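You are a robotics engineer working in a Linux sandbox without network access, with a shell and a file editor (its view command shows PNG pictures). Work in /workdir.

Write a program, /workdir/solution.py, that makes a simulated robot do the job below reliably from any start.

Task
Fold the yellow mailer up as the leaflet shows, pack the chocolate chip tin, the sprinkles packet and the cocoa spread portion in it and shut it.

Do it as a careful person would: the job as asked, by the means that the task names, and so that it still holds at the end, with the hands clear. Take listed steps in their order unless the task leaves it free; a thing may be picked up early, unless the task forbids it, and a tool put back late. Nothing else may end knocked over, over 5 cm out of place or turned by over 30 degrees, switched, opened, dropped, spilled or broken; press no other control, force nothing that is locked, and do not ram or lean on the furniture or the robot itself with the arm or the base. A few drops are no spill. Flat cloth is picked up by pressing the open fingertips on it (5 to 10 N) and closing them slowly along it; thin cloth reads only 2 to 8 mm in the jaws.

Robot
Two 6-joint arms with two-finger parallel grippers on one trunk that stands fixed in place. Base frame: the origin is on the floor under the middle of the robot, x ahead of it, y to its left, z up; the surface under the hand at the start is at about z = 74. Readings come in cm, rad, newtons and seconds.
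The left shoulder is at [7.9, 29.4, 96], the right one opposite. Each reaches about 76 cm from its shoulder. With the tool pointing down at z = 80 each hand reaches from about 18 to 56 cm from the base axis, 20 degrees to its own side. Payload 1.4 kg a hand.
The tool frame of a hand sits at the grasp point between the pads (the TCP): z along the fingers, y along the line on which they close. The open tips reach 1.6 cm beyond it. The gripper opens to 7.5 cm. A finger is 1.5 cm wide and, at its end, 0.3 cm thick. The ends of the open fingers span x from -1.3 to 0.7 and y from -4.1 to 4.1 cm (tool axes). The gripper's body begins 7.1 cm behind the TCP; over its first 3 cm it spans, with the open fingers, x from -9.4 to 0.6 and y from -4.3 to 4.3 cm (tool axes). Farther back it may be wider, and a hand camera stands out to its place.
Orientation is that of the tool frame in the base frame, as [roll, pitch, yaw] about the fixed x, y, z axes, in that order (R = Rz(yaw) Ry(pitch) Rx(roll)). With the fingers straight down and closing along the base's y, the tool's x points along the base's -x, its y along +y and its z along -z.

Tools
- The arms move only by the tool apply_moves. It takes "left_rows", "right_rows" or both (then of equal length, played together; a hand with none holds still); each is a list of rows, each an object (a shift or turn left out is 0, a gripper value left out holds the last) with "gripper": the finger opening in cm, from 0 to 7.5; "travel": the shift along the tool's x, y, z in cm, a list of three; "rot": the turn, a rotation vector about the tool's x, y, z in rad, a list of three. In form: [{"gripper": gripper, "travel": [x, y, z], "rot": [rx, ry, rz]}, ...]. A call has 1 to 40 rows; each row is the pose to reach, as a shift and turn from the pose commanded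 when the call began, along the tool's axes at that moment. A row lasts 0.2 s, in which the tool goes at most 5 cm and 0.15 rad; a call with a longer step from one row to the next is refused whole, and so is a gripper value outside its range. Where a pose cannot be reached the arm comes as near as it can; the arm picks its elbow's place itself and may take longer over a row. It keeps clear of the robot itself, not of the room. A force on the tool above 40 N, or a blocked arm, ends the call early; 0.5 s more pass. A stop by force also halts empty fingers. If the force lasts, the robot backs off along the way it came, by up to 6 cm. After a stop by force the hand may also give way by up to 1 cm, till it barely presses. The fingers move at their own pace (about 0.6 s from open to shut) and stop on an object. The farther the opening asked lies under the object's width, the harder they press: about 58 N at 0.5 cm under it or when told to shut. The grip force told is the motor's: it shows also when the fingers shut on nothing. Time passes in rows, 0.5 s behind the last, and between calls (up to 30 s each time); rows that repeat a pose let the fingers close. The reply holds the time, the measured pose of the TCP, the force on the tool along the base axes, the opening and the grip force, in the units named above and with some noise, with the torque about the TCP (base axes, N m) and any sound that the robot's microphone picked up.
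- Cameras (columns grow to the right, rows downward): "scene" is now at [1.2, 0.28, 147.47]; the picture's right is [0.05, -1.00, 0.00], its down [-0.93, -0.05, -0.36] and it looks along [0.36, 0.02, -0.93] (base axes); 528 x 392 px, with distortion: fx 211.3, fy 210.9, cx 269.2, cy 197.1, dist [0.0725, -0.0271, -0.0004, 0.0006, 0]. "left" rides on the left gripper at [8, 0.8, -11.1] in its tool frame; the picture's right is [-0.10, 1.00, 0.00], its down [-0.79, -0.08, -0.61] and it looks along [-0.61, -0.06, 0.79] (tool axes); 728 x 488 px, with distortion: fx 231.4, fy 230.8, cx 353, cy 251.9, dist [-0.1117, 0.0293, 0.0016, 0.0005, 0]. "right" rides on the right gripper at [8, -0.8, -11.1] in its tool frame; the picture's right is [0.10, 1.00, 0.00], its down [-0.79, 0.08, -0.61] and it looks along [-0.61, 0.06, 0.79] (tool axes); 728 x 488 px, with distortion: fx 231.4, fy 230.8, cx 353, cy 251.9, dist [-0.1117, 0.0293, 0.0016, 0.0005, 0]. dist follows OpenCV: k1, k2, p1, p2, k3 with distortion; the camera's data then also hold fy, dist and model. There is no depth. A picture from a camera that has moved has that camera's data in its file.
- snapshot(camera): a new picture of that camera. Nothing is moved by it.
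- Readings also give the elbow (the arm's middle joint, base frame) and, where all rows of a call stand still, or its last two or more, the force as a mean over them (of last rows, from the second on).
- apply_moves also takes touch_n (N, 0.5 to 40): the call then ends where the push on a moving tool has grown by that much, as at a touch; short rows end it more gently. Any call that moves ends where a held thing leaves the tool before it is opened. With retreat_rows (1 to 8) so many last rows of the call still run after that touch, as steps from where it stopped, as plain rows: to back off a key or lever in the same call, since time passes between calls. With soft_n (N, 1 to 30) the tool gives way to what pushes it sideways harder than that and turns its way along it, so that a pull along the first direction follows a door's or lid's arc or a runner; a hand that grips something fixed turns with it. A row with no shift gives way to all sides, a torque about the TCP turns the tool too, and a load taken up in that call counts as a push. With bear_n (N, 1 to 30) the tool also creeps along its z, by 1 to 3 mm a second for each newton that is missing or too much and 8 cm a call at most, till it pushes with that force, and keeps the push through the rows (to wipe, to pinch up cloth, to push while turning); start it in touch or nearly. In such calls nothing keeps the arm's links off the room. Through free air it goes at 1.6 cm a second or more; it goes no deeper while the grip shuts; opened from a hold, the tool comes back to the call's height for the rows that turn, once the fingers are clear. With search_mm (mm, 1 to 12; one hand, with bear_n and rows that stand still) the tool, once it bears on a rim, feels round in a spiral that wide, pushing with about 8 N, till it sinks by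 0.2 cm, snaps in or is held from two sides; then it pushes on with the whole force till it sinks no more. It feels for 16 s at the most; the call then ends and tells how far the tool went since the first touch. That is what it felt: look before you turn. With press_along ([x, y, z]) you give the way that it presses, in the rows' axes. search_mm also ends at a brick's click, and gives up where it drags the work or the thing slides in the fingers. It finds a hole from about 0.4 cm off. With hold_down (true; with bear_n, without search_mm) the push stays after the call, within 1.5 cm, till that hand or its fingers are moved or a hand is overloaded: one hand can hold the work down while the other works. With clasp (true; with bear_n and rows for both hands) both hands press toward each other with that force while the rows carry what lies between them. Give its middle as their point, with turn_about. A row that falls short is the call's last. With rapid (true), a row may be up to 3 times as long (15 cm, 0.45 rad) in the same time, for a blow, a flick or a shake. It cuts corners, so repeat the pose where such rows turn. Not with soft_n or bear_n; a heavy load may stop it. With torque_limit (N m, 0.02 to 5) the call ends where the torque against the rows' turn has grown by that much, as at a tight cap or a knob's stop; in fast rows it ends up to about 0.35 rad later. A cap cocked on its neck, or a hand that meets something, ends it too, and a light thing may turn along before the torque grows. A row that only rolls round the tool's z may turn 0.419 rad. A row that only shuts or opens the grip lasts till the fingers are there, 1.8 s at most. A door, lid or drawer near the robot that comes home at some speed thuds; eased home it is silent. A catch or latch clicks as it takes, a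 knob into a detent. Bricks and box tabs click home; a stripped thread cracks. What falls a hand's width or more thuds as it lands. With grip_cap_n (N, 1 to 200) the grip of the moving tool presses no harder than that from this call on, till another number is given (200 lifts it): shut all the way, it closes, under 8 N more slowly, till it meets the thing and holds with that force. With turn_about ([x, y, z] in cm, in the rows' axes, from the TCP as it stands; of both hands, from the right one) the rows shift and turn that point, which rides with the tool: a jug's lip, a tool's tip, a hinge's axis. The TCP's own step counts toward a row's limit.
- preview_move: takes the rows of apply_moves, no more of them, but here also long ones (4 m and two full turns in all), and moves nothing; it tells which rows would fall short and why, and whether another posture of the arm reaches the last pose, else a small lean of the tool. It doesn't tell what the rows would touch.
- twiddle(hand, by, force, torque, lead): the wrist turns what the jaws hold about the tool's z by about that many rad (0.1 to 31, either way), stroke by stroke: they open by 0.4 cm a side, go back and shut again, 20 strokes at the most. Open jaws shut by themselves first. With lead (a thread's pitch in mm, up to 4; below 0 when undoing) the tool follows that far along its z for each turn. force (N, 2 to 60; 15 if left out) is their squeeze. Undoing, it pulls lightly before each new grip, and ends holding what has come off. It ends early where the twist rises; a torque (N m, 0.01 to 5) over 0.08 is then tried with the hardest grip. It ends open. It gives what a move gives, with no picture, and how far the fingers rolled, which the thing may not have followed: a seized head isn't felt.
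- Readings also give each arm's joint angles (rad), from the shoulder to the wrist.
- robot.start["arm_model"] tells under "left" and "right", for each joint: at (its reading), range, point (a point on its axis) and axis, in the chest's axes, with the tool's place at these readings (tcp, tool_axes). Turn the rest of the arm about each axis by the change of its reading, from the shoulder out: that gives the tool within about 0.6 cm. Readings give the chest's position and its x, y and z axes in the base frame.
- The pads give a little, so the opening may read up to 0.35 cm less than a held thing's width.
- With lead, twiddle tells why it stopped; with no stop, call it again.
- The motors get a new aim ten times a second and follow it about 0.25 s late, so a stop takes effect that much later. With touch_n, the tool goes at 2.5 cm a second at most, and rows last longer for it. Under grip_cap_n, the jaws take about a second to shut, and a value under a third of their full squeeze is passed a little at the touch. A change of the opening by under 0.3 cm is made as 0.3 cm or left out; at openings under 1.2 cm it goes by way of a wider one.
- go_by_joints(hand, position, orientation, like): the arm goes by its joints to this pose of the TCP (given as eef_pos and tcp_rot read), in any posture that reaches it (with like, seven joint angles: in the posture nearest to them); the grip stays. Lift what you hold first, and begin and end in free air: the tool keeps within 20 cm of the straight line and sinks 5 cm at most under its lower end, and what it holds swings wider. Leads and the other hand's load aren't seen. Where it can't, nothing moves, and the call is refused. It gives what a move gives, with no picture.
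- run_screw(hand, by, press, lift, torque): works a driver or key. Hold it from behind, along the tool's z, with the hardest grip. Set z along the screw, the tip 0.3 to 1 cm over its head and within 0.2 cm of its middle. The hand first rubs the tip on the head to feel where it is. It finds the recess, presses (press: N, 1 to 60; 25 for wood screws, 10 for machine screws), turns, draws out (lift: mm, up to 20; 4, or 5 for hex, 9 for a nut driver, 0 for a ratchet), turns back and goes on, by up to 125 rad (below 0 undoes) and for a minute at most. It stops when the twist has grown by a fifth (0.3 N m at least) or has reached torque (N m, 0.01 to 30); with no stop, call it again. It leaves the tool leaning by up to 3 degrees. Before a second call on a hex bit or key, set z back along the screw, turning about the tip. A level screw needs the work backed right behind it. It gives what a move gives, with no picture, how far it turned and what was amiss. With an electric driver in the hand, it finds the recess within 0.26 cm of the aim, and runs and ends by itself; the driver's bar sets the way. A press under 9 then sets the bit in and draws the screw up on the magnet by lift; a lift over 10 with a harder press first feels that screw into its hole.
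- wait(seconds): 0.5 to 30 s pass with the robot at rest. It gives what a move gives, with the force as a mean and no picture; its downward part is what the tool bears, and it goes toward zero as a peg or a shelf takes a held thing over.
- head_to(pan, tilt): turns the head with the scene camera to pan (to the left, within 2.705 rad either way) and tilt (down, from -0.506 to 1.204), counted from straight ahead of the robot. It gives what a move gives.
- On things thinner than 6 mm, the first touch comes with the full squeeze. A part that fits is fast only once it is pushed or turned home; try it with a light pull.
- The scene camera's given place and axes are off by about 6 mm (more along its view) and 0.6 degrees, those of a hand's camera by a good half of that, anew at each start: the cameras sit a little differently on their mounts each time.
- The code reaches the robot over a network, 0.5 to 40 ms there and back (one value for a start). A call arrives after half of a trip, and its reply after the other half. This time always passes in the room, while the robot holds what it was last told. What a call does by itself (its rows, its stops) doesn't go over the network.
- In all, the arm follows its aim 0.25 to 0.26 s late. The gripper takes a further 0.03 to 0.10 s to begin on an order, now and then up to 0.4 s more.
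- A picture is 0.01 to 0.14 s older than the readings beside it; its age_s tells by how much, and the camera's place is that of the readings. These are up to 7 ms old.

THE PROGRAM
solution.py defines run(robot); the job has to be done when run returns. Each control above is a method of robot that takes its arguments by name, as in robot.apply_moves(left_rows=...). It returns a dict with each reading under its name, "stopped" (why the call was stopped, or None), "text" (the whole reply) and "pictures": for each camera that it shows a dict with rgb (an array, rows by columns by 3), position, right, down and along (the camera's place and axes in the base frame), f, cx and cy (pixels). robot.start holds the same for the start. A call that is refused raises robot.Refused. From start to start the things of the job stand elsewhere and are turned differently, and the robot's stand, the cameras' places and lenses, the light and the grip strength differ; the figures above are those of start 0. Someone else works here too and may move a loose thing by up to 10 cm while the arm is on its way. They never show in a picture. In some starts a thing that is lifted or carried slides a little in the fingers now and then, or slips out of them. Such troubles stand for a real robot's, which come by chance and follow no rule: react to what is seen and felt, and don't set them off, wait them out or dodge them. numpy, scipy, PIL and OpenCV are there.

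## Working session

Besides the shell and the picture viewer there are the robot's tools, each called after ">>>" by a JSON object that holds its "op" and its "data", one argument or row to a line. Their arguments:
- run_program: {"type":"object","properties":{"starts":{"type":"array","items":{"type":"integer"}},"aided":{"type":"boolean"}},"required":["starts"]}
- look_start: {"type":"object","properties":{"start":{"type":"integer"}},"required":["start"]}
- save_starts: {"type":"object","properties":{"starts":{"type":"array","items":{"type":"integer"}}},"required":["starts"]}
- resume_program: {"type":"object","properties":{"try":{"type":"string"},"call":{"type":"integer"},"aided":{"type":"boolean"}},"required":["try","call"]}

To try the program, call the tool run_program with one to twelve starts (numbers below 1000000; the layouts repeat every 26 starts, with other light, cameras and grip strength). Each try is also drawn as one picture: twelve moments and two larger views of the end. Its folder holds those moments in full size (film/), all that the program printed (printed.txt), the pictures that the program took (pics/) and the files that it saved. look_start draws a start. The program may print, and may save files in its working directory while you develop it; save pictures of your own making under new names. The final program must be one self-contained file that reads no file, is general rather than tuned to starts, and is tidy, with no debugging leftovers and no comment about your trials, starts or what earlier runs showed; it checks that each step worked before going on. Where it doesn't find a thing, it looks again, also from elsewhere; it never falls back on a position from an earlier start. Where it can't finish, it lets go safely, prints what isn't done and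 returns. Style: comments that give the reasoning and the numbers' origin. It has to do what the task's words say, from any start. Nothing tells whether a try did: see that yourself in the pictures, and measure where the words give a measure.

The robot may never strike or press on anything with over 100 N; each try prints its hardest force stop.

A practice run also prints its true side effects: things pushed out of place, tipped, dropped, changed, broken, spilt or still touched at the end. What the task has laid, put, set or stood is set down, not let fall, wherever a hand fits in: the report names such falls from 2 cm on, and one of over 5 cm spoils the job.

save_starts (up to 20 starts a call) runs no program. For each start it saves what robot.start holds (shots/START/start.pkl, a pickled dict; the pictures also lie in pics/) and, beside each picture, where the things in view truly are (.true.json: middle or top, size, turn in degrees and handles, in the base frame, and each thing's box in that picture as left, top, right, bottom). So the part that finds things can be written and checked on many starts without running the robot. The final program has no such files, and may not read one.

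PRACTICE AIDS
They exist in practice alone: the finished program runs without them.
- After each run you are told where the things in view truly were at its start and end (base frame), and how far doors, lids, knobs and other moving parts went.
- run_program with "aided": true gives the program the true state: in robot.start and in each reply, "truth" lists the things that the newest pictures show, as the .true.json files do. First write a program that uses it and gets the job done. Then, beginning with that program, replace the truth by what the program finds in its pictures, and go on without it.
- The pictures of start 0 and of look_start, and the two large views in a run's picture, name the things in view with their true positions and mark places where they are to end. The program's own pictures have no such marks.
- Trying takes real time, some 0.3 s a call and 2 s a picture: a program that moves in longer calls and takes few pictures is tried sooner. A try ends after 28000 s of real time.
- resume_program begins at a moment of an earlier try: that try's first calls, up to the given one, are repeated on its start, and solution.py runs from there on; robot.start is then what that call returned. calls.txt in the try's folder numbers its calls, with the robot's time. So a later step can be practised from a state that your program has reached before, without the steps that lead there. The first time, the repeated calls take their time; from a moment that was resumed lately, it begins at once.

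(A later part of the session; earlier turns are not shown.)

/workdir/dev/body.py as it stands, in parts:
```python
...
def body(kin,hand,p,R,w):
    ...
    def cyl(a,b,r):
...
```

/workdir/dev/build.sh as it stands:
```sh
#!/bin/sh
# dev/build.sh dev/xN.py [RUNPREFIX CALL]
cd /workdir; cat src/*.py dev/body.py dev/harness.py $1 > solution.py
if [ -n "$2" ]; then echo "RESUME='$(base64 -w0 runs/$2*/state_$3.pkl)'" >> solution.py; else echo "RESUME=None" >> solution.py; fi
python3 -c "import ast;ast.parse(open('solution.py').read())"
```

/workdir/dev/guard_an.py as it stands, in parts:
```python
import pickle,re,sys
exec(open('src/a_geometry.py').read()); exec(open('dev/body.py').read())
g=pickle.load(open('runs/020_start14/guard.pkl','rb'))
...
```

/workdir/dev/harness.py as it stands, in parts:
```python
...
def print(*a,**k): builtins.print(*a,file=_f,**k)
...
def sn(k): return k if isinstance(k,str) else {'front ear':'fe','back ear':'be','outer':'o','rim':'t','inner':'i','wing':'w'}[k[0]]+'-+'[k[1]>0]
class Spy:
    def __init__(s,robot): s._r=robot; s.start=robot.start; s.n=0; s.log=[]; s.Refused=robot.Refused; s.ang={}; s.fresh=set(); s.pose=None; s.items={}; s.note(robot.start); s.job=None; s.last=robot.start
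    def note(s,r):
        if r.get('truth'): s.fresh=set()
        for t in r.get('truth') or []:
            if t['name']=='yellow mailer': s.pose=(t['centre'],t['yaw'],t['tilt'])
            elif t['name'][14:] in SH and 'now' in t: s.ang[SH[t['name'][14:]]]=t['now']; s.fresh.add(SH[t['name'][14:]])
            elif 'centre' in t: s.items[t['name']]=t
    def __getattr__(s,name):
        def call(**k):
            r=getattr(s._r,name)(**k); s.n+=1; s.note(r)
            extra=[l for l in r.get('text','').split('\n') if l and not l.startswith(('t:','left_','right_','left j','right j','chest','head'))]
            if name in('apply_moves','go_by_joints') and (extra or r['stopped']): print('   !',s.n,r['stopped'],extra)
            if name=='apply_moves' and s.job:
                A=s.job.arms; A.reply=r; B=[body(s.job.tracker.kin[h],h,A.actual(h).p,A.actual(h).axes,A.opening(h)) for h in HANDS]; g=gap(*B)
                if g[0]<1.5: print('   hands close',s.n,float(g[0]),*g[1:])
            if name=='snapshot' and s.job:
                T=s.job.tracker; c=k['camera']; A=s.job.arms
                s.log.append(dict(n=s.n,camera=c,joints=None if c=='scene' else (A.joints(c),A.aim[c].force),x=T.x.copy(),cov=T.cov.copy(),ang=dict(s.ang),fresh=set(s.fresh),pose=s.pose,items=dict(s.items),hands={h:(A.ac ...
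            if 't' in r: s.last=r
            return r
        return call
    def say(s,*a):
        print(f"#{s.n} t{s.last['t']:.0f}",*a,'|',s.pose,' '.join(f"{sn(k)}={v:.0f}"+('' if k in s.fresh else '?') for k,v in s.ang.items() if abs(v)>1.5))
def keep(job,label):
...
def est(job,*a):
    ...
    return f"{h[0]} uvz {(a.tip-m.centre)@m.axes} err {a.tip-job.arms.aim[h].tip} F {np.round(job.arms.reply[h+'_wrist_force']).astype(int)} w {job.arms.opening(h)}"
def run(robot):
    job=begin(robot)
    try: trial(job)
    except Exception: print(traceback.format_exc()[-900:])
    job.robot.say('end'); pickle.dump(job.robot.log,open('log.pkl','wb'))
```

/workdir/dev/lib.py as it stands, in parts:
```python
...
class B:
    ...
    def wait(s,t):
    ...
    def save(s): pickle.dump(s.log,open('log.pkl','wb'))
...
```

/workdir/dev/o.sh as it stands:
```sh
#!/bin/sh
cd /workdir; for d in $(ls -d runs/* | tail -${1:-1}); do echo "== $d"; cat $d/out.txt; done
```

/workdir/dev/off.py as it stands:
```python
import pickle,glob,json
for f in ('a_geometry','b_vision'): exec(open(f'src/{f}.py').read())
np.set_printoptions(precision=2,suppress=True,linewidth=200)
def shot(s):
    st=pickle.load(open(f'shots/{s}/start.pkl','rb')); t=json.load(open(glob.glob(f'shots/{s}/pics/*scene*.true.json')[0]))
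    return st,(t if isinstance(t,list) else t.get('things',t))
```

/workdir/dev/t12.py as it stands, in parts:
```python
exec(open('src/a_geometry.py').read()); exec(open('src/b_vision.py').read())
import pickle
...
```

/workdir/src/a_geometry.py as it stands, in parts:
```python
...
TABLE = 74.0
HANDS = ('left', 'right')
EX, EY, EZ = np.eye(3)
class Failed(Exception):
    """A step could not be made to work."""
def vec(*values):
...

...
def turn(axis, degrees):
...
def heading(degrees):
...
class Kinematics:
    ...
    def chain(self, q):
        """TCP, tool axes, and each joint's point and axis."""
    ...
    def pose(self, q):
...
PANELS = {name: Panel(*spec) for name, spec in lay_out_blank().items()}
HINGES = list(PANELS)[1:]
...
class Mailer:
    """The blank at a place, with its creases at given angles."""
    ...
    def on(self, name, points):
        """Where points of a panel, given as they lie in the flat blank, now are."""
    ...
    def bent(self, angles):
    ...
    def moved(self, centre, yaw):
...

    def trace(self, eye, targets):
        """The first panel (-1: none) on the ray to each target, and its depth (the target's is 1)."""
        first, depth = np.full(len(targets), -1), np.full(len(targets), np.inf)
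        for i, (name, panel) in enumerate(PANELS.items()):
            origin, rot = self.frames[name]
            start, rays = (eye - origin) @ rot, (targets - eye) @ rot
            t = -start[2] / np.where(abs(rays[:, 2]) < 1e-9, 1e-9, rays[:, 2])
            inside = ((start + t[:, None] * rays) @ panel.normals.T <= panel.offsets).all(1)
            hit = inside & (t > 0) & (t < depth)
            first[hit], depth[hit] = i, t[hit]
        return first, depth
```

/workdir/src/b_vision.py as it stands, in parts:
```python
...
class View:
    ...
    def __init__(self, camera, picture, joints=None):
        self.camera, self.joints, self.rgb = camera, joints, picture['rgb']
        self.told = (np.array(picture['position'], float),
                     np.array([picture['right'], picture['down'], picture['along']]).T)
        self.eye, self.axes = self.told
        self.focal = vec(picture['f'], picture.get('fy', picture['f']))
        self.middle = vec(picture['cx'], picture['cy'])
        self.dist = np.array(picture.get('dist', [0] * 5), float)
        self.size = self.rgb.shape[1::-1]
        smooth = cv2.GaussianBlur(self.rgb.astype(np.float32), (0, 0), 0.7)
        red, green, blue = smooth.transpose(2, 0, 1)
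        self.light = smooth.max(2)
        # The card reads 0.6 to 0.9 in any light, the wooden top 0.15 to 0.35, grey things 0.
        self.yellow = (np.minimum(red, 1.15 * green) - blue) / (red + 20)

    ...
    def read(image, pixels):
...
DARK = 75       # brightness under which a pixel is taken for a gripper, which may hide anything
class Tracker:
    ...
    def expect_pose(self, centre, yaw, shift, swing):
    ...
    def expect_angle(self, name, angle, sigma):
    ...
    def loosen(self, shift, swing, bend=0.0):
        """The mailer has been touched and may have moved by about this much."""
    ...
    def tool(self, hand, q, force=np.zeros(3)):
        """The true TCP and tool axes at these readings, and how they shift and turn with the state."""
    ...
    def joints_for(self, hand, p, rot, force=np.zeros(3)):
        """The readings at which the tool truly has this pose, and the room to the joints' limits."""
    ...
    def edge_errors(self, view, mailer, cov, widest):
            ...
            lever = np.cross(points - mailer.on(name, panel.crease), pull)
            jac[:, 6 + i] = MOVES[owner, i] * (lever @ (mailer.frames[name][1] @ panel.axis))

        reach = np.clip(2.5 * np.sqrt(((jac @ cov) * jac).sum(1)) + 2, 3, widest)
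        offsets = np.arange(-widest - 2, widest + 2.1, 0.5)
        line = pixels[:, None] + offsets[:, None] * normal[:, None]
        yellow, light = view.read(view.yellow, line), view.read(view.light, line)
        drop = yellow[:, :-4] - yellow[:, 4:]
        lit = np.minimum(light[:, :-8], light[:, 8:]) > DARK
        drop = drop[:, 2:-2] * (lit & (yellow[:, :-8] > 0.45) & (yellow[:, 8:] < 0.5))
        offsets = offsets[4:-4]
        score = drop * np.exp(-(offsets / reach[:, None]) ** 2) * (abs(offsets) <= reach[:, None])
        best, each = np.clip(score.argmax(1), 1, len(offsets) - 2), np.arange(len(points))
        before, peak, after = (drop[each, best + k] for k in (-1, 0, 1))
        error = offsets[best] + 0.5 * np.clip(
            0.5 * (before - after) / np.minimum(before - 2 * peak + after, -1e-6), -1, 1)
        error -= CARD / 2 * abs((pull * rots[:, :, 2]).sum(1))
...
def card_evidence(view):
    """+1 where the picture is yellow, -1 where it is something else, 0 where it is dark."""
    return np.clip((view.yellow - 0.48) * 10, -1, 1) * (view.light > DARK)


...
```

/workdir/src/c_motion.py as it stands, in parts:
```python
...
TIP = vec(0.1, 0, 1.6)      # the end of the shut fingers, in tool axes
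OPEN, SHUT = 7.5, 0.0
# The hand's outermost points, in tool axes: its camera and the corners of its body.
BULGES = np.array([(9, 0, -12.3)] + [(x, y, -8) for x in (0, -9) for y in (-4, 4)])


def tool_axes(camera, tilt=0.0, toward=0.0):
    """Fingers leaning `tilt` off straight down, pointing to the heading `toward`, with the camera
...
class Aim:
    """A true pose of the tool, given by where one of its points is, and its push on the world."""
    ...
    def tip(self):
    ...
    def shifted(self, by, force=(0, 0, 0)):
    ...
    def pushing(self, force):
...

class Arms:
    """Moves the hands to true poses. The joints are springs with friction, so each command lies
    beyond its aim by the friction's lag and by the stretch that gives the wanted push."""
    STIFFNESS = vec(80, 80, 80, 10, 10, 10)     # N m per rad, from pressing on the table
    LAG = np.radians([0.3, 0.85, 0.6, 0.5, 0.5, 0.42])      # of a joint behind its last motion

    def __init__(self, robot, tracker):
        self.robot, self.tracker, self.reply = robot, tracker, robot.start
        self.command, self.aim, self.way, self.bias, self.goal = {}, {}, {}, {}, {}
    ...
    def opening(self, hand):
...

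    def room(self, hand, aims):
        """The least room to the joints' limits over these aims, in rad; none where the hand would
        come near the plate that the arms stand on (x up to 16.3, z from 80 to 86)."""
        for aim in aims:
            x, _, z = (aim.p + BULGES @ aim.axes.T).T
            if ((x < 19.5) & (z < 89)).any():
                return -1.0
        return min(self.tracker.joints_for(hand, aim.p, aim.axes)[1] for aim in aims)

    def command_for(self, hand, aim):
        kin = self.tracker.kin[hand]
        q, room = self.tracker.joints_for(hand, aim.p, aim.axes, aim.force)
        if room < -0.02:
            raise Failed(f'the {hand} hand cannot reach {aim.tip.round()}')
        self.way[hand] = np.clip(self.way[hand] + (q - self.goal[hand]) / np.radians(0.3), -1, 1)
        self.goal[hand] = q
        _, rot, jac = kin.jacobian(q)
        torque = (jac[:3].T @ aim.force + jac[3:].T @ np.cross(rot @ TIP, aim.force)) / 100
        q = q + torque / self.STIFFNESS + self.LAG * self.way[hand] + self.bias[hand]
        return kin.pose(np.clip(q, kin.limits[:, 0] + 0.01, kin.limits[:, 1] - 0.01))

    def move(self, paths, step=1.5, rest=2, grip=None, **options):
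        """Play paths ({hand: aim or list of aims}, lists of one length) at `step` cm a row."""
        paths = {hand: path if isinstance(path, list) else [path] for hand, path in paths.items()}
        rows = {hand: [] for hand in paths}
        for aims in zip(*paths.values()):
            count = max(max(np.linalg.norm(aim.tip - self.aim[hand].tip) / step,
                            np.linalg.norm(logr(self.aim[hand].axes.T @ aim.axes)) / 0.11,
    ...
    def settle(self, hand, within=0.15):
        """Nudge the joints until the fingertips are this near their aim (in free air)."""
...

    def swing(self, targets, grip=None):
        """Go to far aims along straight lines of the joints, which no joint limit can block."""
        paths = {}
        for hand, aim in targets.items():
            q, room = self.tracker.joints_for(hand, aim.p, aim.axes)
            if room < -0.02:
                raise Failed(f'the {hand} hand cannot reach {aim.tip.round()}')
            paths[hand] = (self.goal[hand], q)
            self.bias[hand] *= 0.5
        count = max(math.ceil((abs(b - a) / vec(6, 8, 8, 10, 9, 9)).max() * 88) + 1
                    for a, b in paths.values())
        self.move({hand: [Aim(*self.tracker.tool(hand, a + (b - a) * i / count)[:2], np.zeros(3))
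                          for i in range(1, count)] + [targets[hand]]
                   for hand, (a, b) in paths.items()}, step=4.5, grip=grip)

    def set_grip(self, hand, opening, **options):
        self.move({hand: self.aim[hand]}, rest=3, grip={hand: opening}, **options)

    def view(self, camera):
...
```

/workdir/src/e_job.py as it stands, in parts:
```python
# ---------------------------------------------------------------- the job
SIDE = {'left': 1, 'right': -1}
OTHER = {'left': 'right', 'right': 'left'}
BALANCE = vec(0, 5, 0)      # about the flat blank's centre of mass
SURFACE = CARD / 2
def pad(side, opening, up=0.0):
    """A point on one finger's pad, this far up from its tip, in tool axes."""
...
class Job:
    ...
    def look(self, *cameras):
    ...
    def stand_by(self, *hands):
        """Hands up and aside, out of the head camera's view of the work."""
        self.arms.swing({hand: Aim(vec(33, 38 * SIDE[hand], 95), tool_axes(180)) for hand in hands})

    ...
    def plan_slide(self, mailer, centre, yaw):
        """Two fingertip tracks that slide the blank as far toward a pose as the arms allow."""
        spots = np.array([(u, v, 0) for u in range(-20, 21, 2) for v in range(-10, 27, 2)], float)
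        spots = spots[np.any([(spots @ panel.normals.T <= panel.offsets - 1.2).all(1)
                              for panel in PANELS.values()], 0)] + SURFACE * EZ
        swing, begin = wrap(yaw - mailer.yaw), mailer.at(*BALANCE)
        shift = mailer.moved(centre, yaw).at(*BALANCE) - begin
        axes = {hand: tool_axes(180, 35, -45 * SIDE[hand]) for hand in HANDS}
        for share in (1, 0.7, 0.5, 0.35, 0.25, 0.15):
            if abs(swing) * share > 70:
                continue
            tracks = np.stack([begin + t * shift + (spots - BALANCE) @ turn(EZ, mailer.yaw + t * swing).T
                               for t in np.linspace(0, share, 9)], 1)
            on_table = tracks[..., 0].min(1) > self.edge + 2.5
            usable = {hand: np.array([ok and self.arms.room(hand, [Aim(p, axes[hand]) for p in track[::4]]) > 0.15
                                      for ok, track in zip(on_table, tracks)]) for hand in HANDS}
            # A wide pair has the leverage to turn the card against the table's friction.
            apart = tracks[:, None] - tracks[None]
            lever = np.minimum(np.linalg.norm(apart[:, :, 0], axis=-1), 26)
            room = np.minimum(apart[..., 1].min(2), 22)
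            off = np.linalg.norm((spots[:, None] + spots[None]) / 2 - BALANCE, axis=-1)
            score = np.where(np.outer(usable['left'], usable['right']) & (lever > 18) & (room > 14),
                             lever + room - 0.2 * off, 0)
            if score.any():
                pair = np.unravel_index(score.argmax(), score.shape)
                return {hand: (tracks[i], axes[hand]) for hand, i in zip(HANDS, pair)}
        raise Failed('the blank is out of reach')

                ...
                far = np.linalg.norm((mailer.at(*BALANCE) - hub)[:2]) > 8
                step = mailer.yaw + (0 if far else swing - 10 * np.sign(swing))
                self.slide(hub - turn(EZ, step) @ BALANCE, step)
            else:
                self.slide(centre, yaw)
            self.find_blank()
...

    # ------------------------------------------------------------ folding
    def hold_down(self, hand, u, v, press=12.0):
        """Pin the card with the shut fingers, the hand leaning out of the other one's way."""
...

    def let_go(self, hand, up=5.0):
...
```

View /workdir/v/a.png

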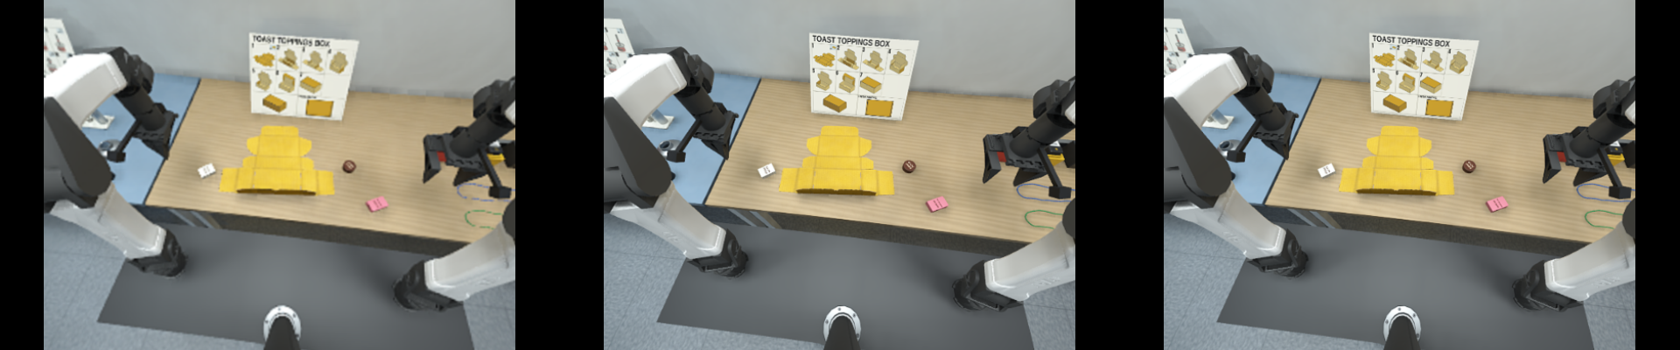

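```bash
cd /workdir
python3 - <<'E'
s=open('src/a_geometry.py').read()
s=s.replace('''    def trace(self, eye, targets):''','''    def distance(self, points):
        """From each point to the nearest panel."""
        nearest = np.full(len(points), np.inf)
        for name, panel in PANELS.items():
            origin, rot = self.frames[name]
            local = (points - origin) @ rot
            beside = np.maximum((local @ panel.normals.T - panel.offsets).max(1), 0)
            nearest = np.minimum(nearest, np.hypot(beside, local[:, 2]))
        return nearest

    def trace(self, eye, targets):''')
open('src/a_geometry.py','w').write(s)

s=open('src/c_motion.py').read()
s=s.replace('''# The hand's outermost points, in tool axes: its camera and the corners of its body.
BULGES = np.array([(9, 0, -12.3)] + [(x, y, -8) for x in (0, -9) for y in (-4, 4)])
''','''

def hand_balls(opening):
    """The hand as balls (x, y, z, radius) in tool axes, measured in the cameras' pictures."""
    finger = [(0.1, 0.15, 1.2, 0.5), (-0.3, 0.25, 0.3, 0.8), (-0.6, 0.4, -0.9, 1.1),
              (-0.7, 0.6, -2.5, 1.2), (-2.7, 0.6, -2.5, 1.1), (-0.7, 1, -4.5, 1.3),
              (-3.2, 1, -4.5, 1.3), (-5.6, 1, -4.7, 1.3)]
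    half = max(2.7, opening / 2 + 0.9)
    return np.array([(x, side * (opening / 2 + y), z, r) for x, y, z, r in finger for side in (1, -1)]
                    + [(x, y, -7.5, 1.8) for x in (-0.9, -4.4, -7.8) for y in (-half, 0, half)]
                    + [(-4.4, 0, z, 3) for z in (-11, -14, -17)]
                    + [(2, 0, -12.3, 0.8), (5, 0, -12.3, 0.8), (9, 0, -12.3, 2.1)])
''')
a=s.index('    def room(self, hand, aims):'); b=s.index('    def command_for')
s=s[:a]+'''    def room(self, hand, aims):
        """The least room to the joints' limits over these aims, in rad."""
        return min(self.tracker.joints_for(hand, aim.p, aim.axes)[1] for aim in aims)

    def balls(self, hand, q, opening):
        """The hand, the wrist's two motors and the forearm as balls in the base frame."""
        kin, balls = self.tracker.kin[hand], hand_balls(opening)
        p, rot, _ = self.tracker.tool(hand, q)
        _, _, points, axes = kin.chain(q)
        wrist = p + rot @ kin.wrist_in_tool
        back = axes[4] * np.sign((points[3] - wrist) @ axes[4])
        arm = [wrist + 3 * back, wrist + 6.5 * back] + [
            points[3] + t * (points[2] - points[3]) for t in np.arange(0, 0.8, 0.15)]
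        return np.r_[p + balls[:, :3] @ rot.T, arm], np.r_[balls[:, 3], [3.3] * len(arm)]

    def clearance(self, hand, q, opening, mailer, other=None):
        """The gap to the mailer, the other arm, the things on the table (none is over 2.5 cm high)
        and the plate that the arms stand on (it reaches to x = 16.3 and z = 86)."""
        points, radii = self.balls(hand, q, opening)
        other = OTHER[hand], self.goal[OTHER[hand]] if other is None else other
        theirs, their_radii = self.balls(*other, self.opening(other[0]))
        gaps = (mailer.distance(points), points[:, 2] - TABLE - 1,
                np.hypot(np.maximum(points[:, 0] - 16.3, 0), np.maximum(points[:, 2] - 86, 0)),
                (np.linalg.norm(points[:, None] - theirs, axis=-1) - their_radii).min(1))
        return (np.min(gaps, 0) - radii).min()

'''+s[b:]
a=s.index('    def swing(self'); b=s.index('    def set_grip')
s=s[:a]+'''    def route(self, hand, aim, opening, mailer):
        """Joint angles on the way to an aim: straight if that is clear, else over or around."""
        def joints(pose):
            q, room = self.tracker.joints_for(hand, pose.p, pose.axes)
            return q if room > -0.02 else None

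        start, end = self.goal[hand], joints(aim)
        if end is None:
            raise Failed(f'the {hand} hand cannot reach {aim.tip.round()}')
        here, aside = self.aim[hand], stand_by_aim(hand)
        middle = Aim(*self.tracker.tool(hand, (start + end) / 2)[:2], np.zeros(3))
        detours = [[]]
        for by in (5, 10, 15):
            for way in (EZ, vec(0, 0.8 * SIDE[hand], 0.6), vec(-0.7, 0, 0.7)):
                out, back = here.shifted(by * way), aim.shifted(by * way)
                detours += [[middle.shifted(by * way)], [out, back], [out, aside, back]]
        enough = min([2.5] + [self.clearance(hand, q, opening, mailer) - 0.3 for q in (start, end)])
        best = (-np.inf, None)
        for detour in detours:
            knots = [start] + [q for q in map(joints, detour) if q is not None] + [end]
            path = [a + (b - a) * t for a, b in zip(knots, knots[1:]) for t in np.linspace(
                0, 1, math.ceil((abs(b - a) / vec(6, 8, 8, 10, 9, 9)).max() * 88) + 2)[1:]]
            gap = min(self.clearance(hand, q, opening, mailer) for q in path)
            if gap > best[0]:
                best = (gap, path)
            if gap >= enough:
                break
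        return best[1]

    def swing(self, targets, grip=None):
        """Go to far aims along lines of the joints, which no joint limit can block."""
        mailer, grip = self.tracker.mailer(), grip or {}
        paths = {hand: self.route(hand, aim, max(self.opening(hand), grip.get(hand, 0)), mailer)
                 for hand, aim in targets.items()}
        count = max(map(len, paths.values()))
        for hand, path in paths.items():
            self.bias[hand] *= 0.5
            paths[hand] = ([Aim(*self.tracker.tool(hand, q)[:2], np.zeros(3)) for q in path[:-1]]
                           + [targets[hand]] * (count - len(path) + 1))
        self.move(paths, step=4.5, grip=grip)

'''+s[b:]
s=s.replace('''class Arms:''','''def stand_by_aim(hand):
    """Up and aside, out of the head camera's view of the work."""
    return Aim(vec(33, 38 * SIDE[hand], 95), tool_axes(180))


class Arms:''')
s=s.replace('''OPEN, SHUT = 7.5, 0.0
''','''OPEN, SHUT = 7.5, 0.0
SIDE = {'left': 1, 'right': -1}
OTHER = {'left': 'right', 'right': 'left'}
''')
open('src/c_motion.py','w').write(s)

s=open('src/e_job.py').read()
s=s.replace('''SIDE = {'left': 1, 'right': -1}
OTHER = {'left': 'right', 'right': 'left'}
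''','')
s=s.replace('''        """Hands up and aside, out of the head camera's view of the work."""
        self.arms.swing({hand: Aim(vec(33, 38 * SIDE[hand], 95), tool_axes(180)) for hand in hands})''','''        self.arms.swing({hand: stand_by_aim(hand) for hand in hands})''')
s=s.replace('''            on_table = tracks[..., 0].min(1) > self.edge + 2.5
''','''            # The leaning hand's camera stands 14 cm nearer the robot than its fingertips.
            on_table = tracks[..., 0].min(1) > max(self.edge + 2.5, 33)
''')
open('src/e_job.py','w').write(s)
E
cat > dev/sim.py <<'E'
# offline Job with no robot, for checking reach and clearance
import pickle,glob,json
for f in sorted(glob.glob('src/*.py')): exec(open(f).read())
np.set_printoptions(precision=2,suppress=True,linewidth=200)
class R0:
    start=pickle.load(open('shots/14/start.pkl','rb'))
job=Job(R0); A,T=job.arms,job.tracker
for h in HANDS: a=stand_by_aim(h); A.goal[h]=T.joints_for(h,a.p,a.axes)[0]; A.aim[h]=a
def box(x,y,yaw,**k):
    ang=dict.fromkeys(HINGES,0.)
    for n,v in k.items():
        n={'fe':'front ear','be':'back ear'}.get(n,n)
        for hh in HINGES:
            if hh==n or hh[0]==n: ang[hh]=v
    return Mailer(vec(x,y,74.075),turn(EZ,yaw),ang)
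def gaps(h,aim,w,m,skip=()):
    q,room=T.joints_for(h,aim.p,aim.axes); P,r=A.balls(h,q,w); out={}
    for name,panel in PANELS.items():
        if name in skip: continue
        o,R=m.frames[name]; l=(P-o)@R; d=np.hypot(np.maximum((l@panel.normals.T-panel.offsets).max(1),0),l[:,2])-r
        if d.min()<1.2: out[name if isinstance(name,str) else name[0]+'-+'[name[1]>0]]=(round(float(d.min()),1),int(d.argmin()))
    t=(P[:,2]-r-74).min(); pl=(np.hypot(np.maximum(P[:,0]-16.3,0),np.maximum(P[:,2]-86,0))-r).min()
    return f"room {room:.2f} table {t:.1f}"+(f" plate {pl:.1f}" if pl<3 else '')+f" {out}"
def between(al,wl,ar,wr):
    (P,r),(Q,s)=[A.balls(h,T.joints_for(h,a.p,a.axes)[0],w) for h,a,w in(('left',al,wl),('right',ar,wr))]
    d=np.linalg.norm(P[:,None]-Q,axis=-1)-r[:,None]-s; return round(d.min(),1),np.unravel_index(d.argmin(),d.shape)
E
python3 - <<'E'
exec(open('dev/sim.py').read())
for yc in (0,5):
  m=box(51,yc,90,front=83,back=83)
  for tilt in (0,10,20,30):
    b=m.bent({'front':90+tilt}); a=Aim(b.on('front',vec(6,-8.2,0)),tool_axes(90,tilt,0)); print(yc,tilt,gaps('left',a,3,b,['front']))
for x in (40,44,47):
  m=box(x,0,-90,front=83,back=83)
  for u in (-6,0,6):
    a=Aim(m.on('front',vec(u,-8.2,0)),tool_axes(90)); print(x,u,gaps('left',a,3,m,['front']))
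E
```

```text
0 0 room -1.32 table 2.0 {}
0 10 room -0.28 table 2.2 {}
0 20 room 0.65 table 1.8 {}
0 30 room 1.04 table 1.3 {'lid': (0.1, 27), 'flap': (-0.7, 33)}
5 0 room -0.75 table 2.3 {}
5 10 room 0.28 table 2.2 {}
5 20 room 0.92 table 1.8 {}
5 30 room 0.96 table 1.3 {'lid': (0.1, 27), 'flap': (-0.8, 33)}
40 -6 room 0.79 table 2.6 {}
40 0 room 0.66 table 2.6 {}
40 6 room 0.48 table 2.6 {'front ear+': (0.8, 9)}
44 -6 room 0.71 table 2.6 {}
44 0 room 0.57 table 2.6 {}
44 6 room 0.21 table 2.6 {'front ear+': (0.8, 9)}
47 -6 room 0.64 table 2.6 {}
47 0 room 0.48 table 2.6 {}
47 6 room -0.23 table 2.5 {'front ear+': (1.0, 9)}
```

```bash
cd /workdir; python3 - <<'E'
exec(open('dev/off.py').read())
from PIL import Image
ims=[]
for f in ('runs/024_start9/pics/075_scene.png',sorted(glob.glob('runs/027_start4/pics/*right.png'))[-1],sorted(glob.glob('runs/021_start9/pics/*left.png'))[-1],sorted(glob.glob('runs/018_start14/pics/*right.png'))[-1]):
    im=np.array(Image.open(f).convert('RGB'))
    if 'scene' in f: im=cv2.resize(im[60:261,120:420],(728,488),interpolation=cv2.INTER_NEAREST)
    s=cv2.GaussianBlur(im.astype(np.float32),(0,0),.7); r,g,b=s.transpose(2,0,1)
    y=(np.minimum(r,1.15*g)-b)/(r+10)
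    ims.append(np.vstack([im,cv2.applyColorMap((np.clip(y,0,1)*255).astype(np.uint8),cv2.COLORMAP_TURBO)[...,::-1]]))
Image.fromarray(np.hstack(ims)).resize((1680,563)).save('v/a.png')
E
```

```text
(no output)
```

View /workdir/v/a.png

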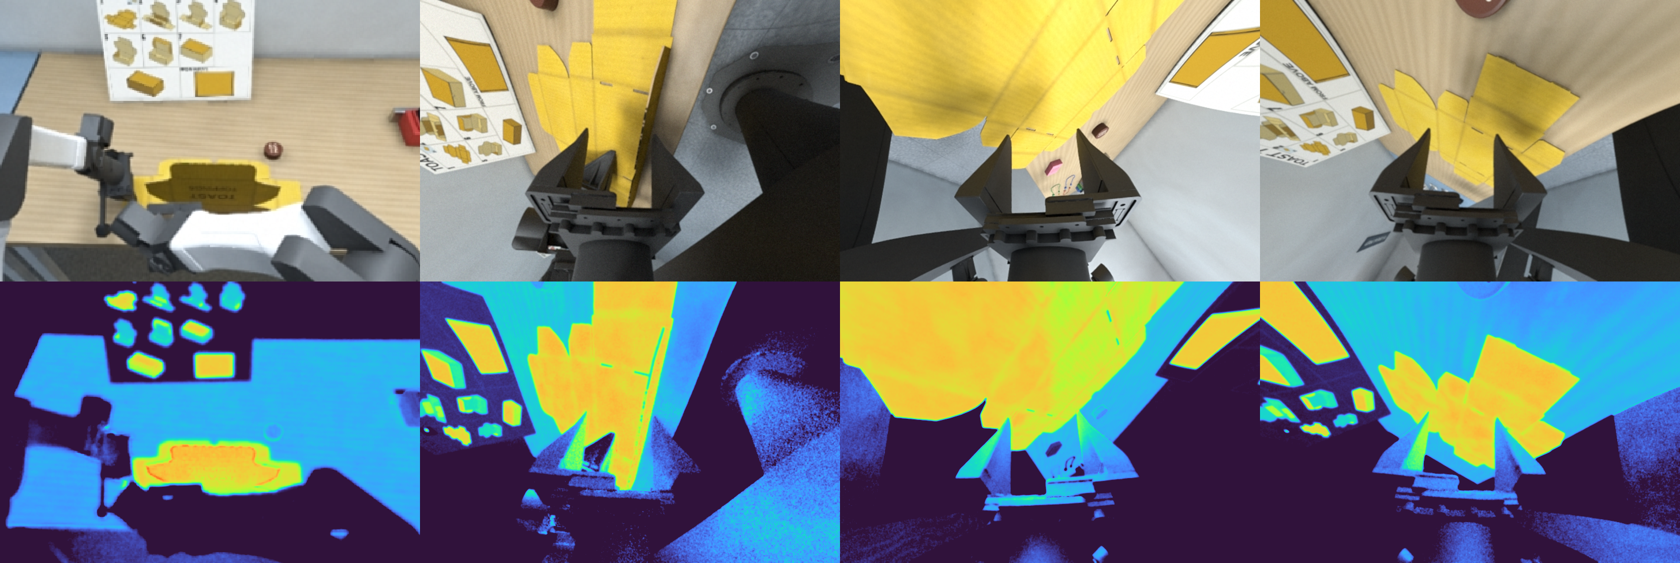

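```bash
cd /workdir; python3 - <<'E'
s=open('src/b_vision.py').read()
s=s.replace("/ (red + 20)","/ (red + 10)")
s=s.replace("lit = np.minimum(light[:, :-8], light[:, 8:]) > DARK","lit = light[:, 8:] > DARK")
s=s.replace("return np.clip((view.yellow - 0.48) * 10, -1, 1) * (view.light > DARK)","return np.clip((view.yellow - 0.45) * 10, -1.0 * (view.light > DARK), 1)")
open('src/b_vision.py','w').write(s)
s=open('src/e_job.py').read()
a=s.index('    # ------------------------------------------------------------ folding')
s=s[:a]+'''    # ------------------------------------------------------------ carrying
    def wall_grip(self, hand, mailer, u, flip):
        """The pose that holds the standing front wall from above. Where an upright hand cannot
        reach, it leans and bends the wall with it. None if it cannot reach at all."""
        for lean in (0, 5, -5, 10, -10, 15, -15, 20, -20):
            bent = mailer.bent({'front': 90 + lean})
            along, down, _ = bent.frames['front'][1].T
            aim = Aim(bent.on('front', vec(u, -8.3, 0)),
                      np.array([flip * along, np.cross(down, flip * along), down]).T)
            if self.arms.room(hand, [aim]) > 0.12:
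                return aim
        return None

    def take_wall(self, hand, u, flip):
        aim = self.wall_grip(hand, self.mailer, u, flip)
        self.arms.swing({hand: aim.shifted(-6.5 * aim.axes[:, 2])}, grip={hand: 4.5})
        self.look(hand)
        aim = self.wall_grip(hand, self.mailer, u, flip) or aim
        self.arms.move({hand: [aim.shifted(-4.5 * aim.axes[:, 2]), aim]}, rest=1)
        self.arms.set_grip(hand, SHUT)

    def leave_wall(self, hand):
        self.arms.set_grip(hand, 3.0)
        aim = self.arms.aim[hand]
        self.arms.move({hand: aim.shifted(-6.5 * aim.axes[:, 2])}, step=2.5, rest=0)

    def carry(self, centre, yaw, sense):
        """Take the blank by its front wall to a pose, turning in this sense, with as many new
        grips as the wrist needs."""
        hand = 'left'
        for _ in range(5):
            mailer = self.mailer
            swing = (sense * (yaw - mailer.yaw) + 40) % 360 - 40
            swing *= sense
            begin = mailer.at(*BALANCE)
            shift = mailer.moved(centre, yaw).at(*BALANCE) - begin
            if abs(swing) < 3 and np.linalg.norm(mailer.centre[:2] - centre[:2]) < 0.7:
                return
            poses = [mailer.moved(begin + t * shift - turn(EZ, mailer.yaw + t * swing) @ BALANCE,
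                                  mailer.yaw + t * swing) for t in np.linspace(0, 1, 19)]
            options = []
            for u in (0, -5, 5):
                for flip in (1, -1):
                    path = [self.wall_grip(hand, pose, u, flip) for pose in poses] + [None]
                    options.append((path.index(None), u, flip))
            count, u, flip = max(options, key=lambda option: option[0])
            if count < 2:
                raise Failed('the front wall is out of reach')
            self.take_wall(hand, u, flip)
            path = [self.wall_grip(hand, pose, u, flip) for pose in poses[:count]]
            path = [aim for aim in path if aim]
            self.arms.move({hand: [aim.shifted(0.6 * EZ) for aim in path] + path[-1:]}, rest=1)
            self.arms.settle(hand)
            self.leave_wall(hand)
            self.tracker.expect_pose(poses[count - 1].centre, poses[count - 1].yaw, 0.7, 2)
            self.look(hand, 'scene')
        raise Failed('the blank could not be carried into place')

'''+s[a:]
s+='''
    def fork(self, point, ahead, tilt, up=0.0, force=(0, 0, 0)):
        """The open right hand, pointing `ahead`, with its near finger's pad at a point."""
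        axes = tool_axes(ahead - 90, tilt, ahead)
        return Aim(point, axes, pad(-np.sign(axes[:, 1] @ heading(ahead)), OPEN, up), force)

    def fork_under(self, edge, ahead):
        """Bring the near fingertip down just outside an edge that overhangs the table. The hand
        leans 20 degrees, which is all that the robot's plate allows at the nearest table."""
        back = -0.5 * heading(ahead)
        self.arms.swing({'right': self.fork(edge(self.mailer) + 7 * EZ, ahead, 20, 1.2)},
                        grip={'right': OPEN})
        self.look('right')
        point = edge(self.mailer) + back
        self.arms.move({'right': [self.fork(point + z * EZ, ahead, 20, 1.2) for z in (2, 0)]}, step=1)
        self.arms.settle('right')
        self.look('right')

    def fold_front(self):
        """Card springs back by almost half, so the wall is bent to 141 degrees, where its ears
        meet the side walls, and held there for 10 s; it then rests nearly upright."""
        u, ahead = 5, self.mailer.yaw + 90
        self.hold_down('left', -2.5, 1.5, 20)
        self.fork_under(lambda mailer: mailer.on('front', vec(u, -11.5, 0)), ahead)
        mailer = self.mailer

        def at(angle, radius, tilt, up):
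            bent = mailer.bent({'front': angle})
            # A fresh crease takes 2 N; pressing toward the crease keeps the edge on the pad.
            force = vec(0, 2.5 * (angle < 60), np.interp(angle, [0, 20, 60], [0, 2, 1]))
            return self.fork(bent.on('front', vec(u, -5.6 - radius, 0)), ahead, tilt, up,
                             bent.frames['front'][1] @ force)

        self.arms.move({'right': [at(angle, 5.5, 20, 1.2) for angle in (0, 8, 16, 28, 40, 55)]
                        + [at(70, 4.8, 25, 0.3)] + [at(a, 4.6, 30, 0) for a in (90, 110, 130, 145)]},
                       step=1)
        self.robot.wait(seconds=10)
        back = [at(angle, 4.6, 30, 0).pushing((0, 0, 0)) for angle in (115, 90, 68)]
        self.arms.move({'right': back + [back[-1].shifted(7 * EZ)]}, rest=0)
        self.let_go('left', 9)
        self.tracker.expect_angle('front', 83, 8)
        self.tracker.loosen(0.3, 1)

    def fold_back(self):
        """The lid and the back wall are lifted as one by the flap's end. The near fingertip slides
        down to the wall once the lid leans away far enough to pass under the far finger."""
        u, ahead = 2, self.mailer.yaw - 90
        self.hold_down('left', 18.5, 1.5, 14)
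        self.fork_under(lambda mailer: mailer.on('flap', vec(u, 28.08, 0)), ahead)
        mailer = self.mailer

        def at(angle, v, tilt, up=0.0):
            # The lid's and the flap's creases bend a little, but do not break.
            bent = mailer.bent({'back': angle, 'flap': min(0.2 * angle, 4) * (v > 24),
                                'lid': min(0.7 * angle, 13) * np.clip((v - 11.6) / 10, 0, 1)})
            panel = 'flap' if v > 22.57 else 'lid' if v > 11.6 else 'back'
            return self.fork(bent.on(panel, vec(u, v, 0)), ahead, tilt, up)

        self.arms.move({'right': [at(a, 27.4, 20 + a / 3, 1.2) for a in (0, 2, 4, 8, 12, 18, 24, 32, 40, 50, 60)]
                        + [at(75, 26, 48), at(90, 25.5, 56), at(105, 25, 62), at(118, 24.5, 65),
                           at(125, 20, 65), at(132, 14, 60), at(138, 10.5, 52), at(147, 10.5, 48)]},
                       step=1.2)
        self.robot.wait(seconds=10)
        back = at(120, 10.5, 45)
        self.arms.move({'right': [back, back.shifted(4 * EZ - 14 * heading(ahead))]}, step=2, rest=0)
        self.let_go('left', 9)
        self.tracker.expect_angle('back', 84, 8)
        self.tracker.expect_angle('lid', 1, 3)
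        self.tracker.loosen(0.3, 1)
'''
open('src/e_job.py','w').write(s)
s=open('dev/harness.py').read()
s=s.replace("def run(robot):","""def trace(job,*names):
    for n in names:
        def mk(f,n):
            def g(*a,**k):
                x=f(*a,**k); est(job,n,*[y for y in a if isinstance(y,(str,int))]); return x
            return g
        setattr(job,n,mk(getattr(job,n),n))
def run(robot):""").replace("print(traceback.format_exc()[-900:])","print('\\n'.join(l for l in traceback.format_exc().split('\\n')[-14:] if '~~' not in l and '^^' not in l))")
open('dev/harness.py','w').write(s)
E
cat > dev/x7.py <<'E'
def trial(job):
    A,T,r=job.arms,job.tracker,job.robot
    trace(job,'look')
    job.fold_front(); job.stand_by('right'); job.look('left','scene')
    job.carry(vec(51,4,0),90,-1); keep(job,'O2')
    job.fold_back(); job.stand_by('right'); job.look('left','scene'); keep(job,'back')
    job.carry(vec(43,0,0),-90,1); job.stand_by('left'); job.look('scene'); keep(job,'O1')
E
sh dev/build.sh dev/x7.py 025_start4 21
```

```text
(no output)
```

>>> {"op": "resume_program", "data": {
  "try": "runs/025_start4",
  "call": 21,
  "aided": true
}}

```text
start 4: the program ran to its end; ended at 190 s after 71 calls; force stops 0; side effects: none; picture: runs/028_start4/film.png
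truly, at the start (base frame, cm): yellow mailer middle [42.9, 2.3, 74.1], turned -93.0 degrees; chocolate chip tin middle [49.0, -20.5, 75.1], turned -142.0 degrees; yellow mailer inside top [43.3, 2.3, 74.2], turned -93.0 degrees; sprinkles packet middle [42.1, -30.5, 75.0], turned 30.0 degrees; cocoa spread portion middle [40.4, 35.2, 74.9], turned -142.0 degrees; yellow mailer right front ear middle [33.8, -9.0, 74.1], turned to -0.0 degrees (shut 90.0, open 0.0); yellow mailer right wall top middle [42.0, -13.5, 74.1], turned to 0.0 degrees (shut 90.0, open 0.0); yellow mailer right outer wall middle [42.2, -10.2, 74.1], turned to -0.0 degrees (shut 90.0, open 0.0); yellow mailer right inner wall middle [41.8, -16.6, 74.1], turned to 0.0 degrees (shut 90.0, open 0.0); yellow mailer left front ear middle [35.1, 14.6, 74.1], turned to -0.0 degrees (shut 90.0, open 0.0); yellow mailer front wall middle [34.3, 2.8, 74.1], turned to 0.0 degrees (shut 90.0, open 0.0); yellow mailer left outer wall middle [43.6, 14.9, 74.1], turned to -0.0 degrees (shut 90.0, open 0.0); yellow mailer left wall top middle [43.8, 18.2, 74.1], turned to 0.0 degrees (shut 90.0, open 0.0); yellow mailer left inner wall middle [44.0, 21.3, 74.1], turned to 0.0 degrees (shut 90.0, open 0.0); yellow mailer right back ear middle [50.7, -9.9, 74.1], turned to 0.0 degrees (shut 90.0, open 0.0); yellow mailer back wall middle [51.5, 1.9, 74.1], turned to -0.0 degrees (shut 90.0, open 0.0)
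truly, at the end (base frame, cm): yellow mailer middle [42.7, 2.2, 74.1], turned 100.0 degrees; chocolate chip tin middle [44.7, -25.0, 75.1], turned -87.0 degrees; yellow mailer inside top [42.3, 2.1, 74.2], turned 100.0 degrees; sprinkles packet middle [34.2, -29.9, 75.0], turned 27.0 degrees; cocoa spread portion middle [40.4, 35.2, 74.9], turned -142.0 degrees; yellow mailer front wall middle [49.8, 3.4, 76.6], turned to 58.9 degrees (shut 90.0, open 0.0); yellow mailer right front ear middle [47.6, 15.1, 76.5], turned to -1.2 degrees (shut 90.0, open 0.0); yellow mailer left front ear middle [51.9, -8.2, 76.5], turned to -1.2 degrees (shut 90.0, open 0.0); yellow mailer right outer wall middle [40.5, 14.5, 74.1], turned to 0.5 degrees (shut 90.0, open 0.0); yellow mailer left outer wall middle [45.0, -10.2, 74.1], turned to 0.0 degrees (shut 90.0, open 0.0); yellow mailer right wall top middle [39.9, 17.7, 74.2], turned to -0.1 degrees (shut 90.0, open 0.0); yellow mailer left wall top middle [45.6, -13.4, 74.1], turned to 0.3 degrees (shut 90.0, open 0.0); yellow mailer back wall middle [34.3, 0.6, 74.1], turned to -0.3 degrees (shut 90.0, open 0.0); yellow mailer right inner wall middle [39.3, 20.9, 74.2], turned to 0.1 degrees (shut 90.0, open 0.0); yellow mailer left inner wall middle [46.2, -16.5, 74.2], turned to 0.3 degrees (shut 90.0, open 0.0); yellow mailer right back ear middle [32.3, 12.2, 74.2], turned to 0.8 degrees (shut 90.0, open 0.0)
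truly, parts that move: yellow mailer right front ear turns from 90 (shut) to 0 (open) degrees: -0 at the start, -2 to -0 on the way, -1.2 at the end; yellow mailer right wall top turns from 90 (shut) to 0 (open) degrees: 0 at the start, -0.1 to 0.1 on the way, -0.1 at the end; yellow mailer right outer wall turns from 90 (shut) to 0 (open) degrees: -0 at the start, -0 to 0.8 on the way, 0.5 at the end; yellow mailer right inner wall turns from 90 (shut) to 0 (open) degrees: 0 at the start, 0 to 0.2 on the way, 0.1 at the end; yellow mailer left front ear turns from 90 (shut) to 0 (open) degrees: -0 at the start, -2 to -0 on the way, -1.2 at the end; yellow mailer front wall turns from 90 (shut) to 0 (open) degrees: 0 at the start, 0 to 138.3 on the way, 58.9 at the end; yellow mailer left outer wall turns from 90 (shut) to 0 (open) degrees: -0 at the start, -0 to 0.3 on the way, 0 at the end; yellow mailer left wall top turns from 90 (shut) to 0 (open) degrees: 0 at the start, -0.1 to 0.3 on the way, 0.3 at the end
```

```bash
cd /workdir; sh dev/o.sh
```

```text
== runs/028_start4
#25 t71 look right est [34.43  0.16] -90.1  | ([34.5, 0.3, 74.1], -90.0, 0) 
#30 t77 look right est [34.43  0.15] -90.1  | ([34.5, 0.3, 74.1], -90.0, 0) 
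#37 t103 look left scene est [36.06 -1.25] -82.9 front=87 | ([36.2, -1.3, 74.1], -82.0, 0) front=81
#39 t109 look left est [36.02 -1.31] -82.8 front=81 | ([36.2, -1.3, 74.1], -82.0, 0) front=81
#47 t120 look left scene est [40.78  5.49] -155.3 front=81 | ([41.0, 5.7, 74.1], -155.0, 0) front=82
#50 t128 look left est [40.75  5.49] -155.1 front=82 | ([41.0, 5.7, 74.1], -155.0, 0) front=82
#59 t144 look left scene est [50.05  3.83] 90.3 front=82 | ([50.1, 4.1, 74.1], 91.0, 0) front=82
#61 t147 look left est [50.05  3.83] 90.3 front=82 | ([50.1, 4.1, 74.1], 91.0, 0) front=82
#70 t159 look left scene est [51.92  3.04] 89.7 front=82 | ([43.5, 2.3, 74.1], 101.0, 0) front=59
#72 t162 look left est [51.93  3.05] 89.6 front=82 | ([43.5, 2.3, 74.1], 101.0, 0) front=59
#83 t176 look left scene est [51.82  3.2 ] 90.5 front=82 | ([43.0, 2.1, 74.1], 100.0, 0) front=59
#85 t179 look left est [51.82  3.2 ] 90.5 front=82 | ([43.0, 2.1, 74.1], 100.0, 0) front=59
#92 t190 look left scene est [51.29  3.1 ] 90.4 front=82 | ([42.7, 2.2, 74.1], 100.0, 0) front=59
Traceback (most recent call last):
  File "solution.py", line 1175, in run
    try: trial(job)
  File "solution.py", line 1182, in trial
    job.carry(vec(51,4,0),90,-1); keep(job,'O2')
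  File "solution.py", line 984, in carry
    raise Failed('the blank could not be carried into place')
<run_path>.Failed: the blank could not be carried into place

#92 t190 end | ([42.7, 2.2, 74.1], 100.0, 0) front=59
```

```bash
cd /workdir; python3 - <<'E'
s=open('src/e_job.py').read()
a=s.index('    def take_wall'); b=s.index('    def carry')
s=s[:a]+'''    def astride_wall(self, u, axes):
        """Poses over the front wall as it stands by itself, and down it, a finger on each side."""
        return [Aim(self.mailer.on('front', vec(u, v, 0)), axes) for v in (-14.5, -12, -8.3)]

    def take_wall(self, hand, u, flip):
        grip = self.wall_grip(hand, self.mailer, u, flip)
        self.arms.swing({hand: self.astride_wall(u, grip.axes)[0]}, grip={hand: 5.0})
        self.look(hand)
        grip = self.wall_grip(hand, self.mailer, u, flip) or grip
        self.arms.move({hand: self.astride_wall(u, grip.axes)[1:]}, rest=1)
        self.arms.move({hand: grip}, rest=3, grip={hand: SHUT})

    def leave_wall(self, hand, u):
        path = self.astride_wall(u, self.arms.aim[hand].axes)[::-1]
        self.arms.move({hand: path[0]}, rest=2, grip={hand: 5.0})
        self.arms.move({hand: path[1:]}, step=2.5, rest=1)

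'''+s[b:]
s=s.replace('''            self.leave_wall(hand)
            self.tracker.expect_pose(poses[count - 1].centre, poses[count - 1].yaw, 0.7, 2)
''','''            self.tracker.expect_pose(poses[count - 1].centre, poses[count - 1].yaw, 0.7, 2)
            self.leave_wall(hand, u)
''')
open('src/e_job.py','w').write(s)
s=open('dev/harness.py').read()
s=s.replace("            r=getattr(s._r,name)(**k); s.n+=1; s.note(r)\n","""            old=s.pose; r=getattr(s._r,name)(**k); s.n+=1; s.note(r)
            if WATCH and old and (np.hypot(*(np.array(old[0])-s.pose[0])[:2])>.45 or abs(old[1]-s.pose[1])>2):
                fr=[f.name for f in traceback.extract_stack()[:-1] if f.name not in('g','play','run','trial','<module>')][-3:]; print('   moved',s.n,fr,s.pose)
""").replace("class Spy:","WATCH=True\nclass Spy:")
open('dev/harness.py','w').write(s)
E
sed -i "s/trace(job,'look')/trace(job,'carry','fold_front','fold_back')/" dev/x7.py; sh dev/build.sh dev/x7.py 025_start4 21
```

```text
(no output)
```

>>> {"op": "resume_program", "data": {
  "try": "runs/025_start4",
  "call": 21,
  "aided": true
}}

```text
start 4: the program ran to its end; ended at 141 s after 34 calls; force stops 0; side effects: tb box front is still touched; picture: runs/029_start4/film.png
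truly, at the start (base frame, cm): yellow mailer middle [42.9, 2.3, 74.1], turned -93.0 degrees; chocolate chip tin middle [49.0, -20.5, 75.1], turned -142.0 degrees; yellow mailer inside top [43.3, 2.3, 74.2], turned -93.0 degrees; sprinkles packet middle [42.1, -30.5, 75.0], turned 30.0 degrees; cocoa spread portion middle [40.4, 35.2, 74.9], turned -142.0 degrees; yellow mailer right front ear middle [33.8, -9.0, 74.1], turned to -0.0 degrees (shut 90.0, open 0.0); yellow mailer right wall top middle [42.0, -13.5, 74.1], turned to 0.0 degrees (shut 90.0, open 0.0); yellow mailer right outer wall middle [42.2, -10.2, 74.1], turned to -0.0 degrees (shut 90.0, open 0.0); yellow mailer right inner wall middle [41.8, -16.6, 74.1], turned to 0.0 degrees (shut 90.0, open 0.0); yellow mailer left front ear middle [35.1, 14.6, 74.1], turned to -0.0 degrees (shut 90.0, open 0.0); yellow mailer front wall middle [34.3, 2.8, 74.1], turned to 0.0 degrees (shut 90.0, open 0.0); yellow mailer left outer wall middle [43.6, 14.9, 74.1], turned to -0.0 degrees (shut 90.0, open 0.0); yellow mailer left wall top middle [43.8, 18.2, 74.1], turned to 0.0 degrees (shut 90.0, open 0.0); yellow mailer left inner wall middle [44.0, 21.3, 74.1], turned to 0.0 degrees (shut 90.0, open 0.0); yellow mailer right back ear middle [50.7, -9.9, 74.1], turned to 0.0 degrees (shut 90.0, open 0.0); yellow mailer back wall middle [51.5, 1.9, 74.1], turned to -0.0 degrees (shut 90.0, open 0.0)
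truly, at the end (base frame, cm): yellow mailer middle [50.7, 3.8, 74.1], turned 90.0 degrees; chocolate chip tin middle [44.7, -25.1, 75.1], turned -90.0 degrees; yellow mailer inside top [50.3, 3.8, 74.2], turned 90.0 degrees; sprinkles packet middle [34.2, -29.9, 75.0], turned 27.0 degrees; cocoa spread portion middle [40.4, 35.2, 74.9], turned -142.0 degrees; yellow mailer front wall middle [55.5, 3.8, 77.0], turned to 104.6 degrees (shut 90.0, open 0.0); yellow mailer right front ear middle [55.5, 15.6, 76.9], turned to -1.2 degrees (shut 90.0, open 0.0); yellow mailer left front ear middle [55.7, -8.0, 76.9], turned to -1.2 degrees (shut 90.0, open 0.0); yellow mailer back wall middle [42.1, 3.8, 74.1], turned to -0.0 degrees (shut 90.0, open 0.0); yellow mailer right outer wall middle [50.6, 16.4, 74.2], turned to 0.3 degrees (shut 90.0, open 0.0); yellow mailer left outer wall middle [50.7, -8.8, 74.1], turned to 0.3 degrees (shut 90.0, open 0.0); yellow mailer right wall top middle [50.6, 19.6, 74.2], turned to -0.2 degrees (shut 90.0, open 0.0); yellow mailer left wall top middle [50.8, -12.0, 74.1], turned to 0.3 degrees (shut 90.0, open 0.0); yellow mailer right back ear middle [42.2, 15.6, 74.1], turned to 0.3 degrees (shut 90.0, open 0.0); yellow mailer left back ear middle [42.3, -8.0, 74.1], turned to 1.2 degrees (shut 90.0, open 0.0); yellow mailer right inner wall middle [50.6, 22.8, 74.2], turned to -0.0 degrees (shut 90.0, open 0.0)
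truly, parts that move: yellow mailer right front ear turns from 90 (shut) to 0 (open) degrees: -0 at the start, -2.5 to -0 on the way, -1.2 at the end; yellow mailer right wall top turns from 90 (shut) to 0 (open) degrees: 0 at the start, -0.2 to 0 on the way, -0.2 at the end; yellow mailer right outer wall turns from 90 (shut) to 0 (open) degrees: -0 at the start, -0 to 0.5 on the way, 0.3 at the end; yellow mailer right inner wall turns from 90 (shut) to 0 (open) degrees: 0 at the start, 0 to 0.1 on the way, -0 at the end; yellow mailer left front ear turns from 90 (shut) to 0 (open) degrees: -0 at the start, -2.5 to -0 on the way, -1.2 at the end; yellow mailer front wall turns from 90 (shut) to 0 (open) degrees: 0 at the start, 0 to 138.6 on the way, 104.6 at the end; yellow mailer left outer wall turns from 90 (shut) to 0 (open) degrees: -0 at the start, -0 to 0.3 on the way, 0.3 at the end; yellow mailer left wall top turns from 90 (shut) to 0 (open) degrees: 0 at the start, -0.1 to 0.3 on the way, 0.3 at the end
```

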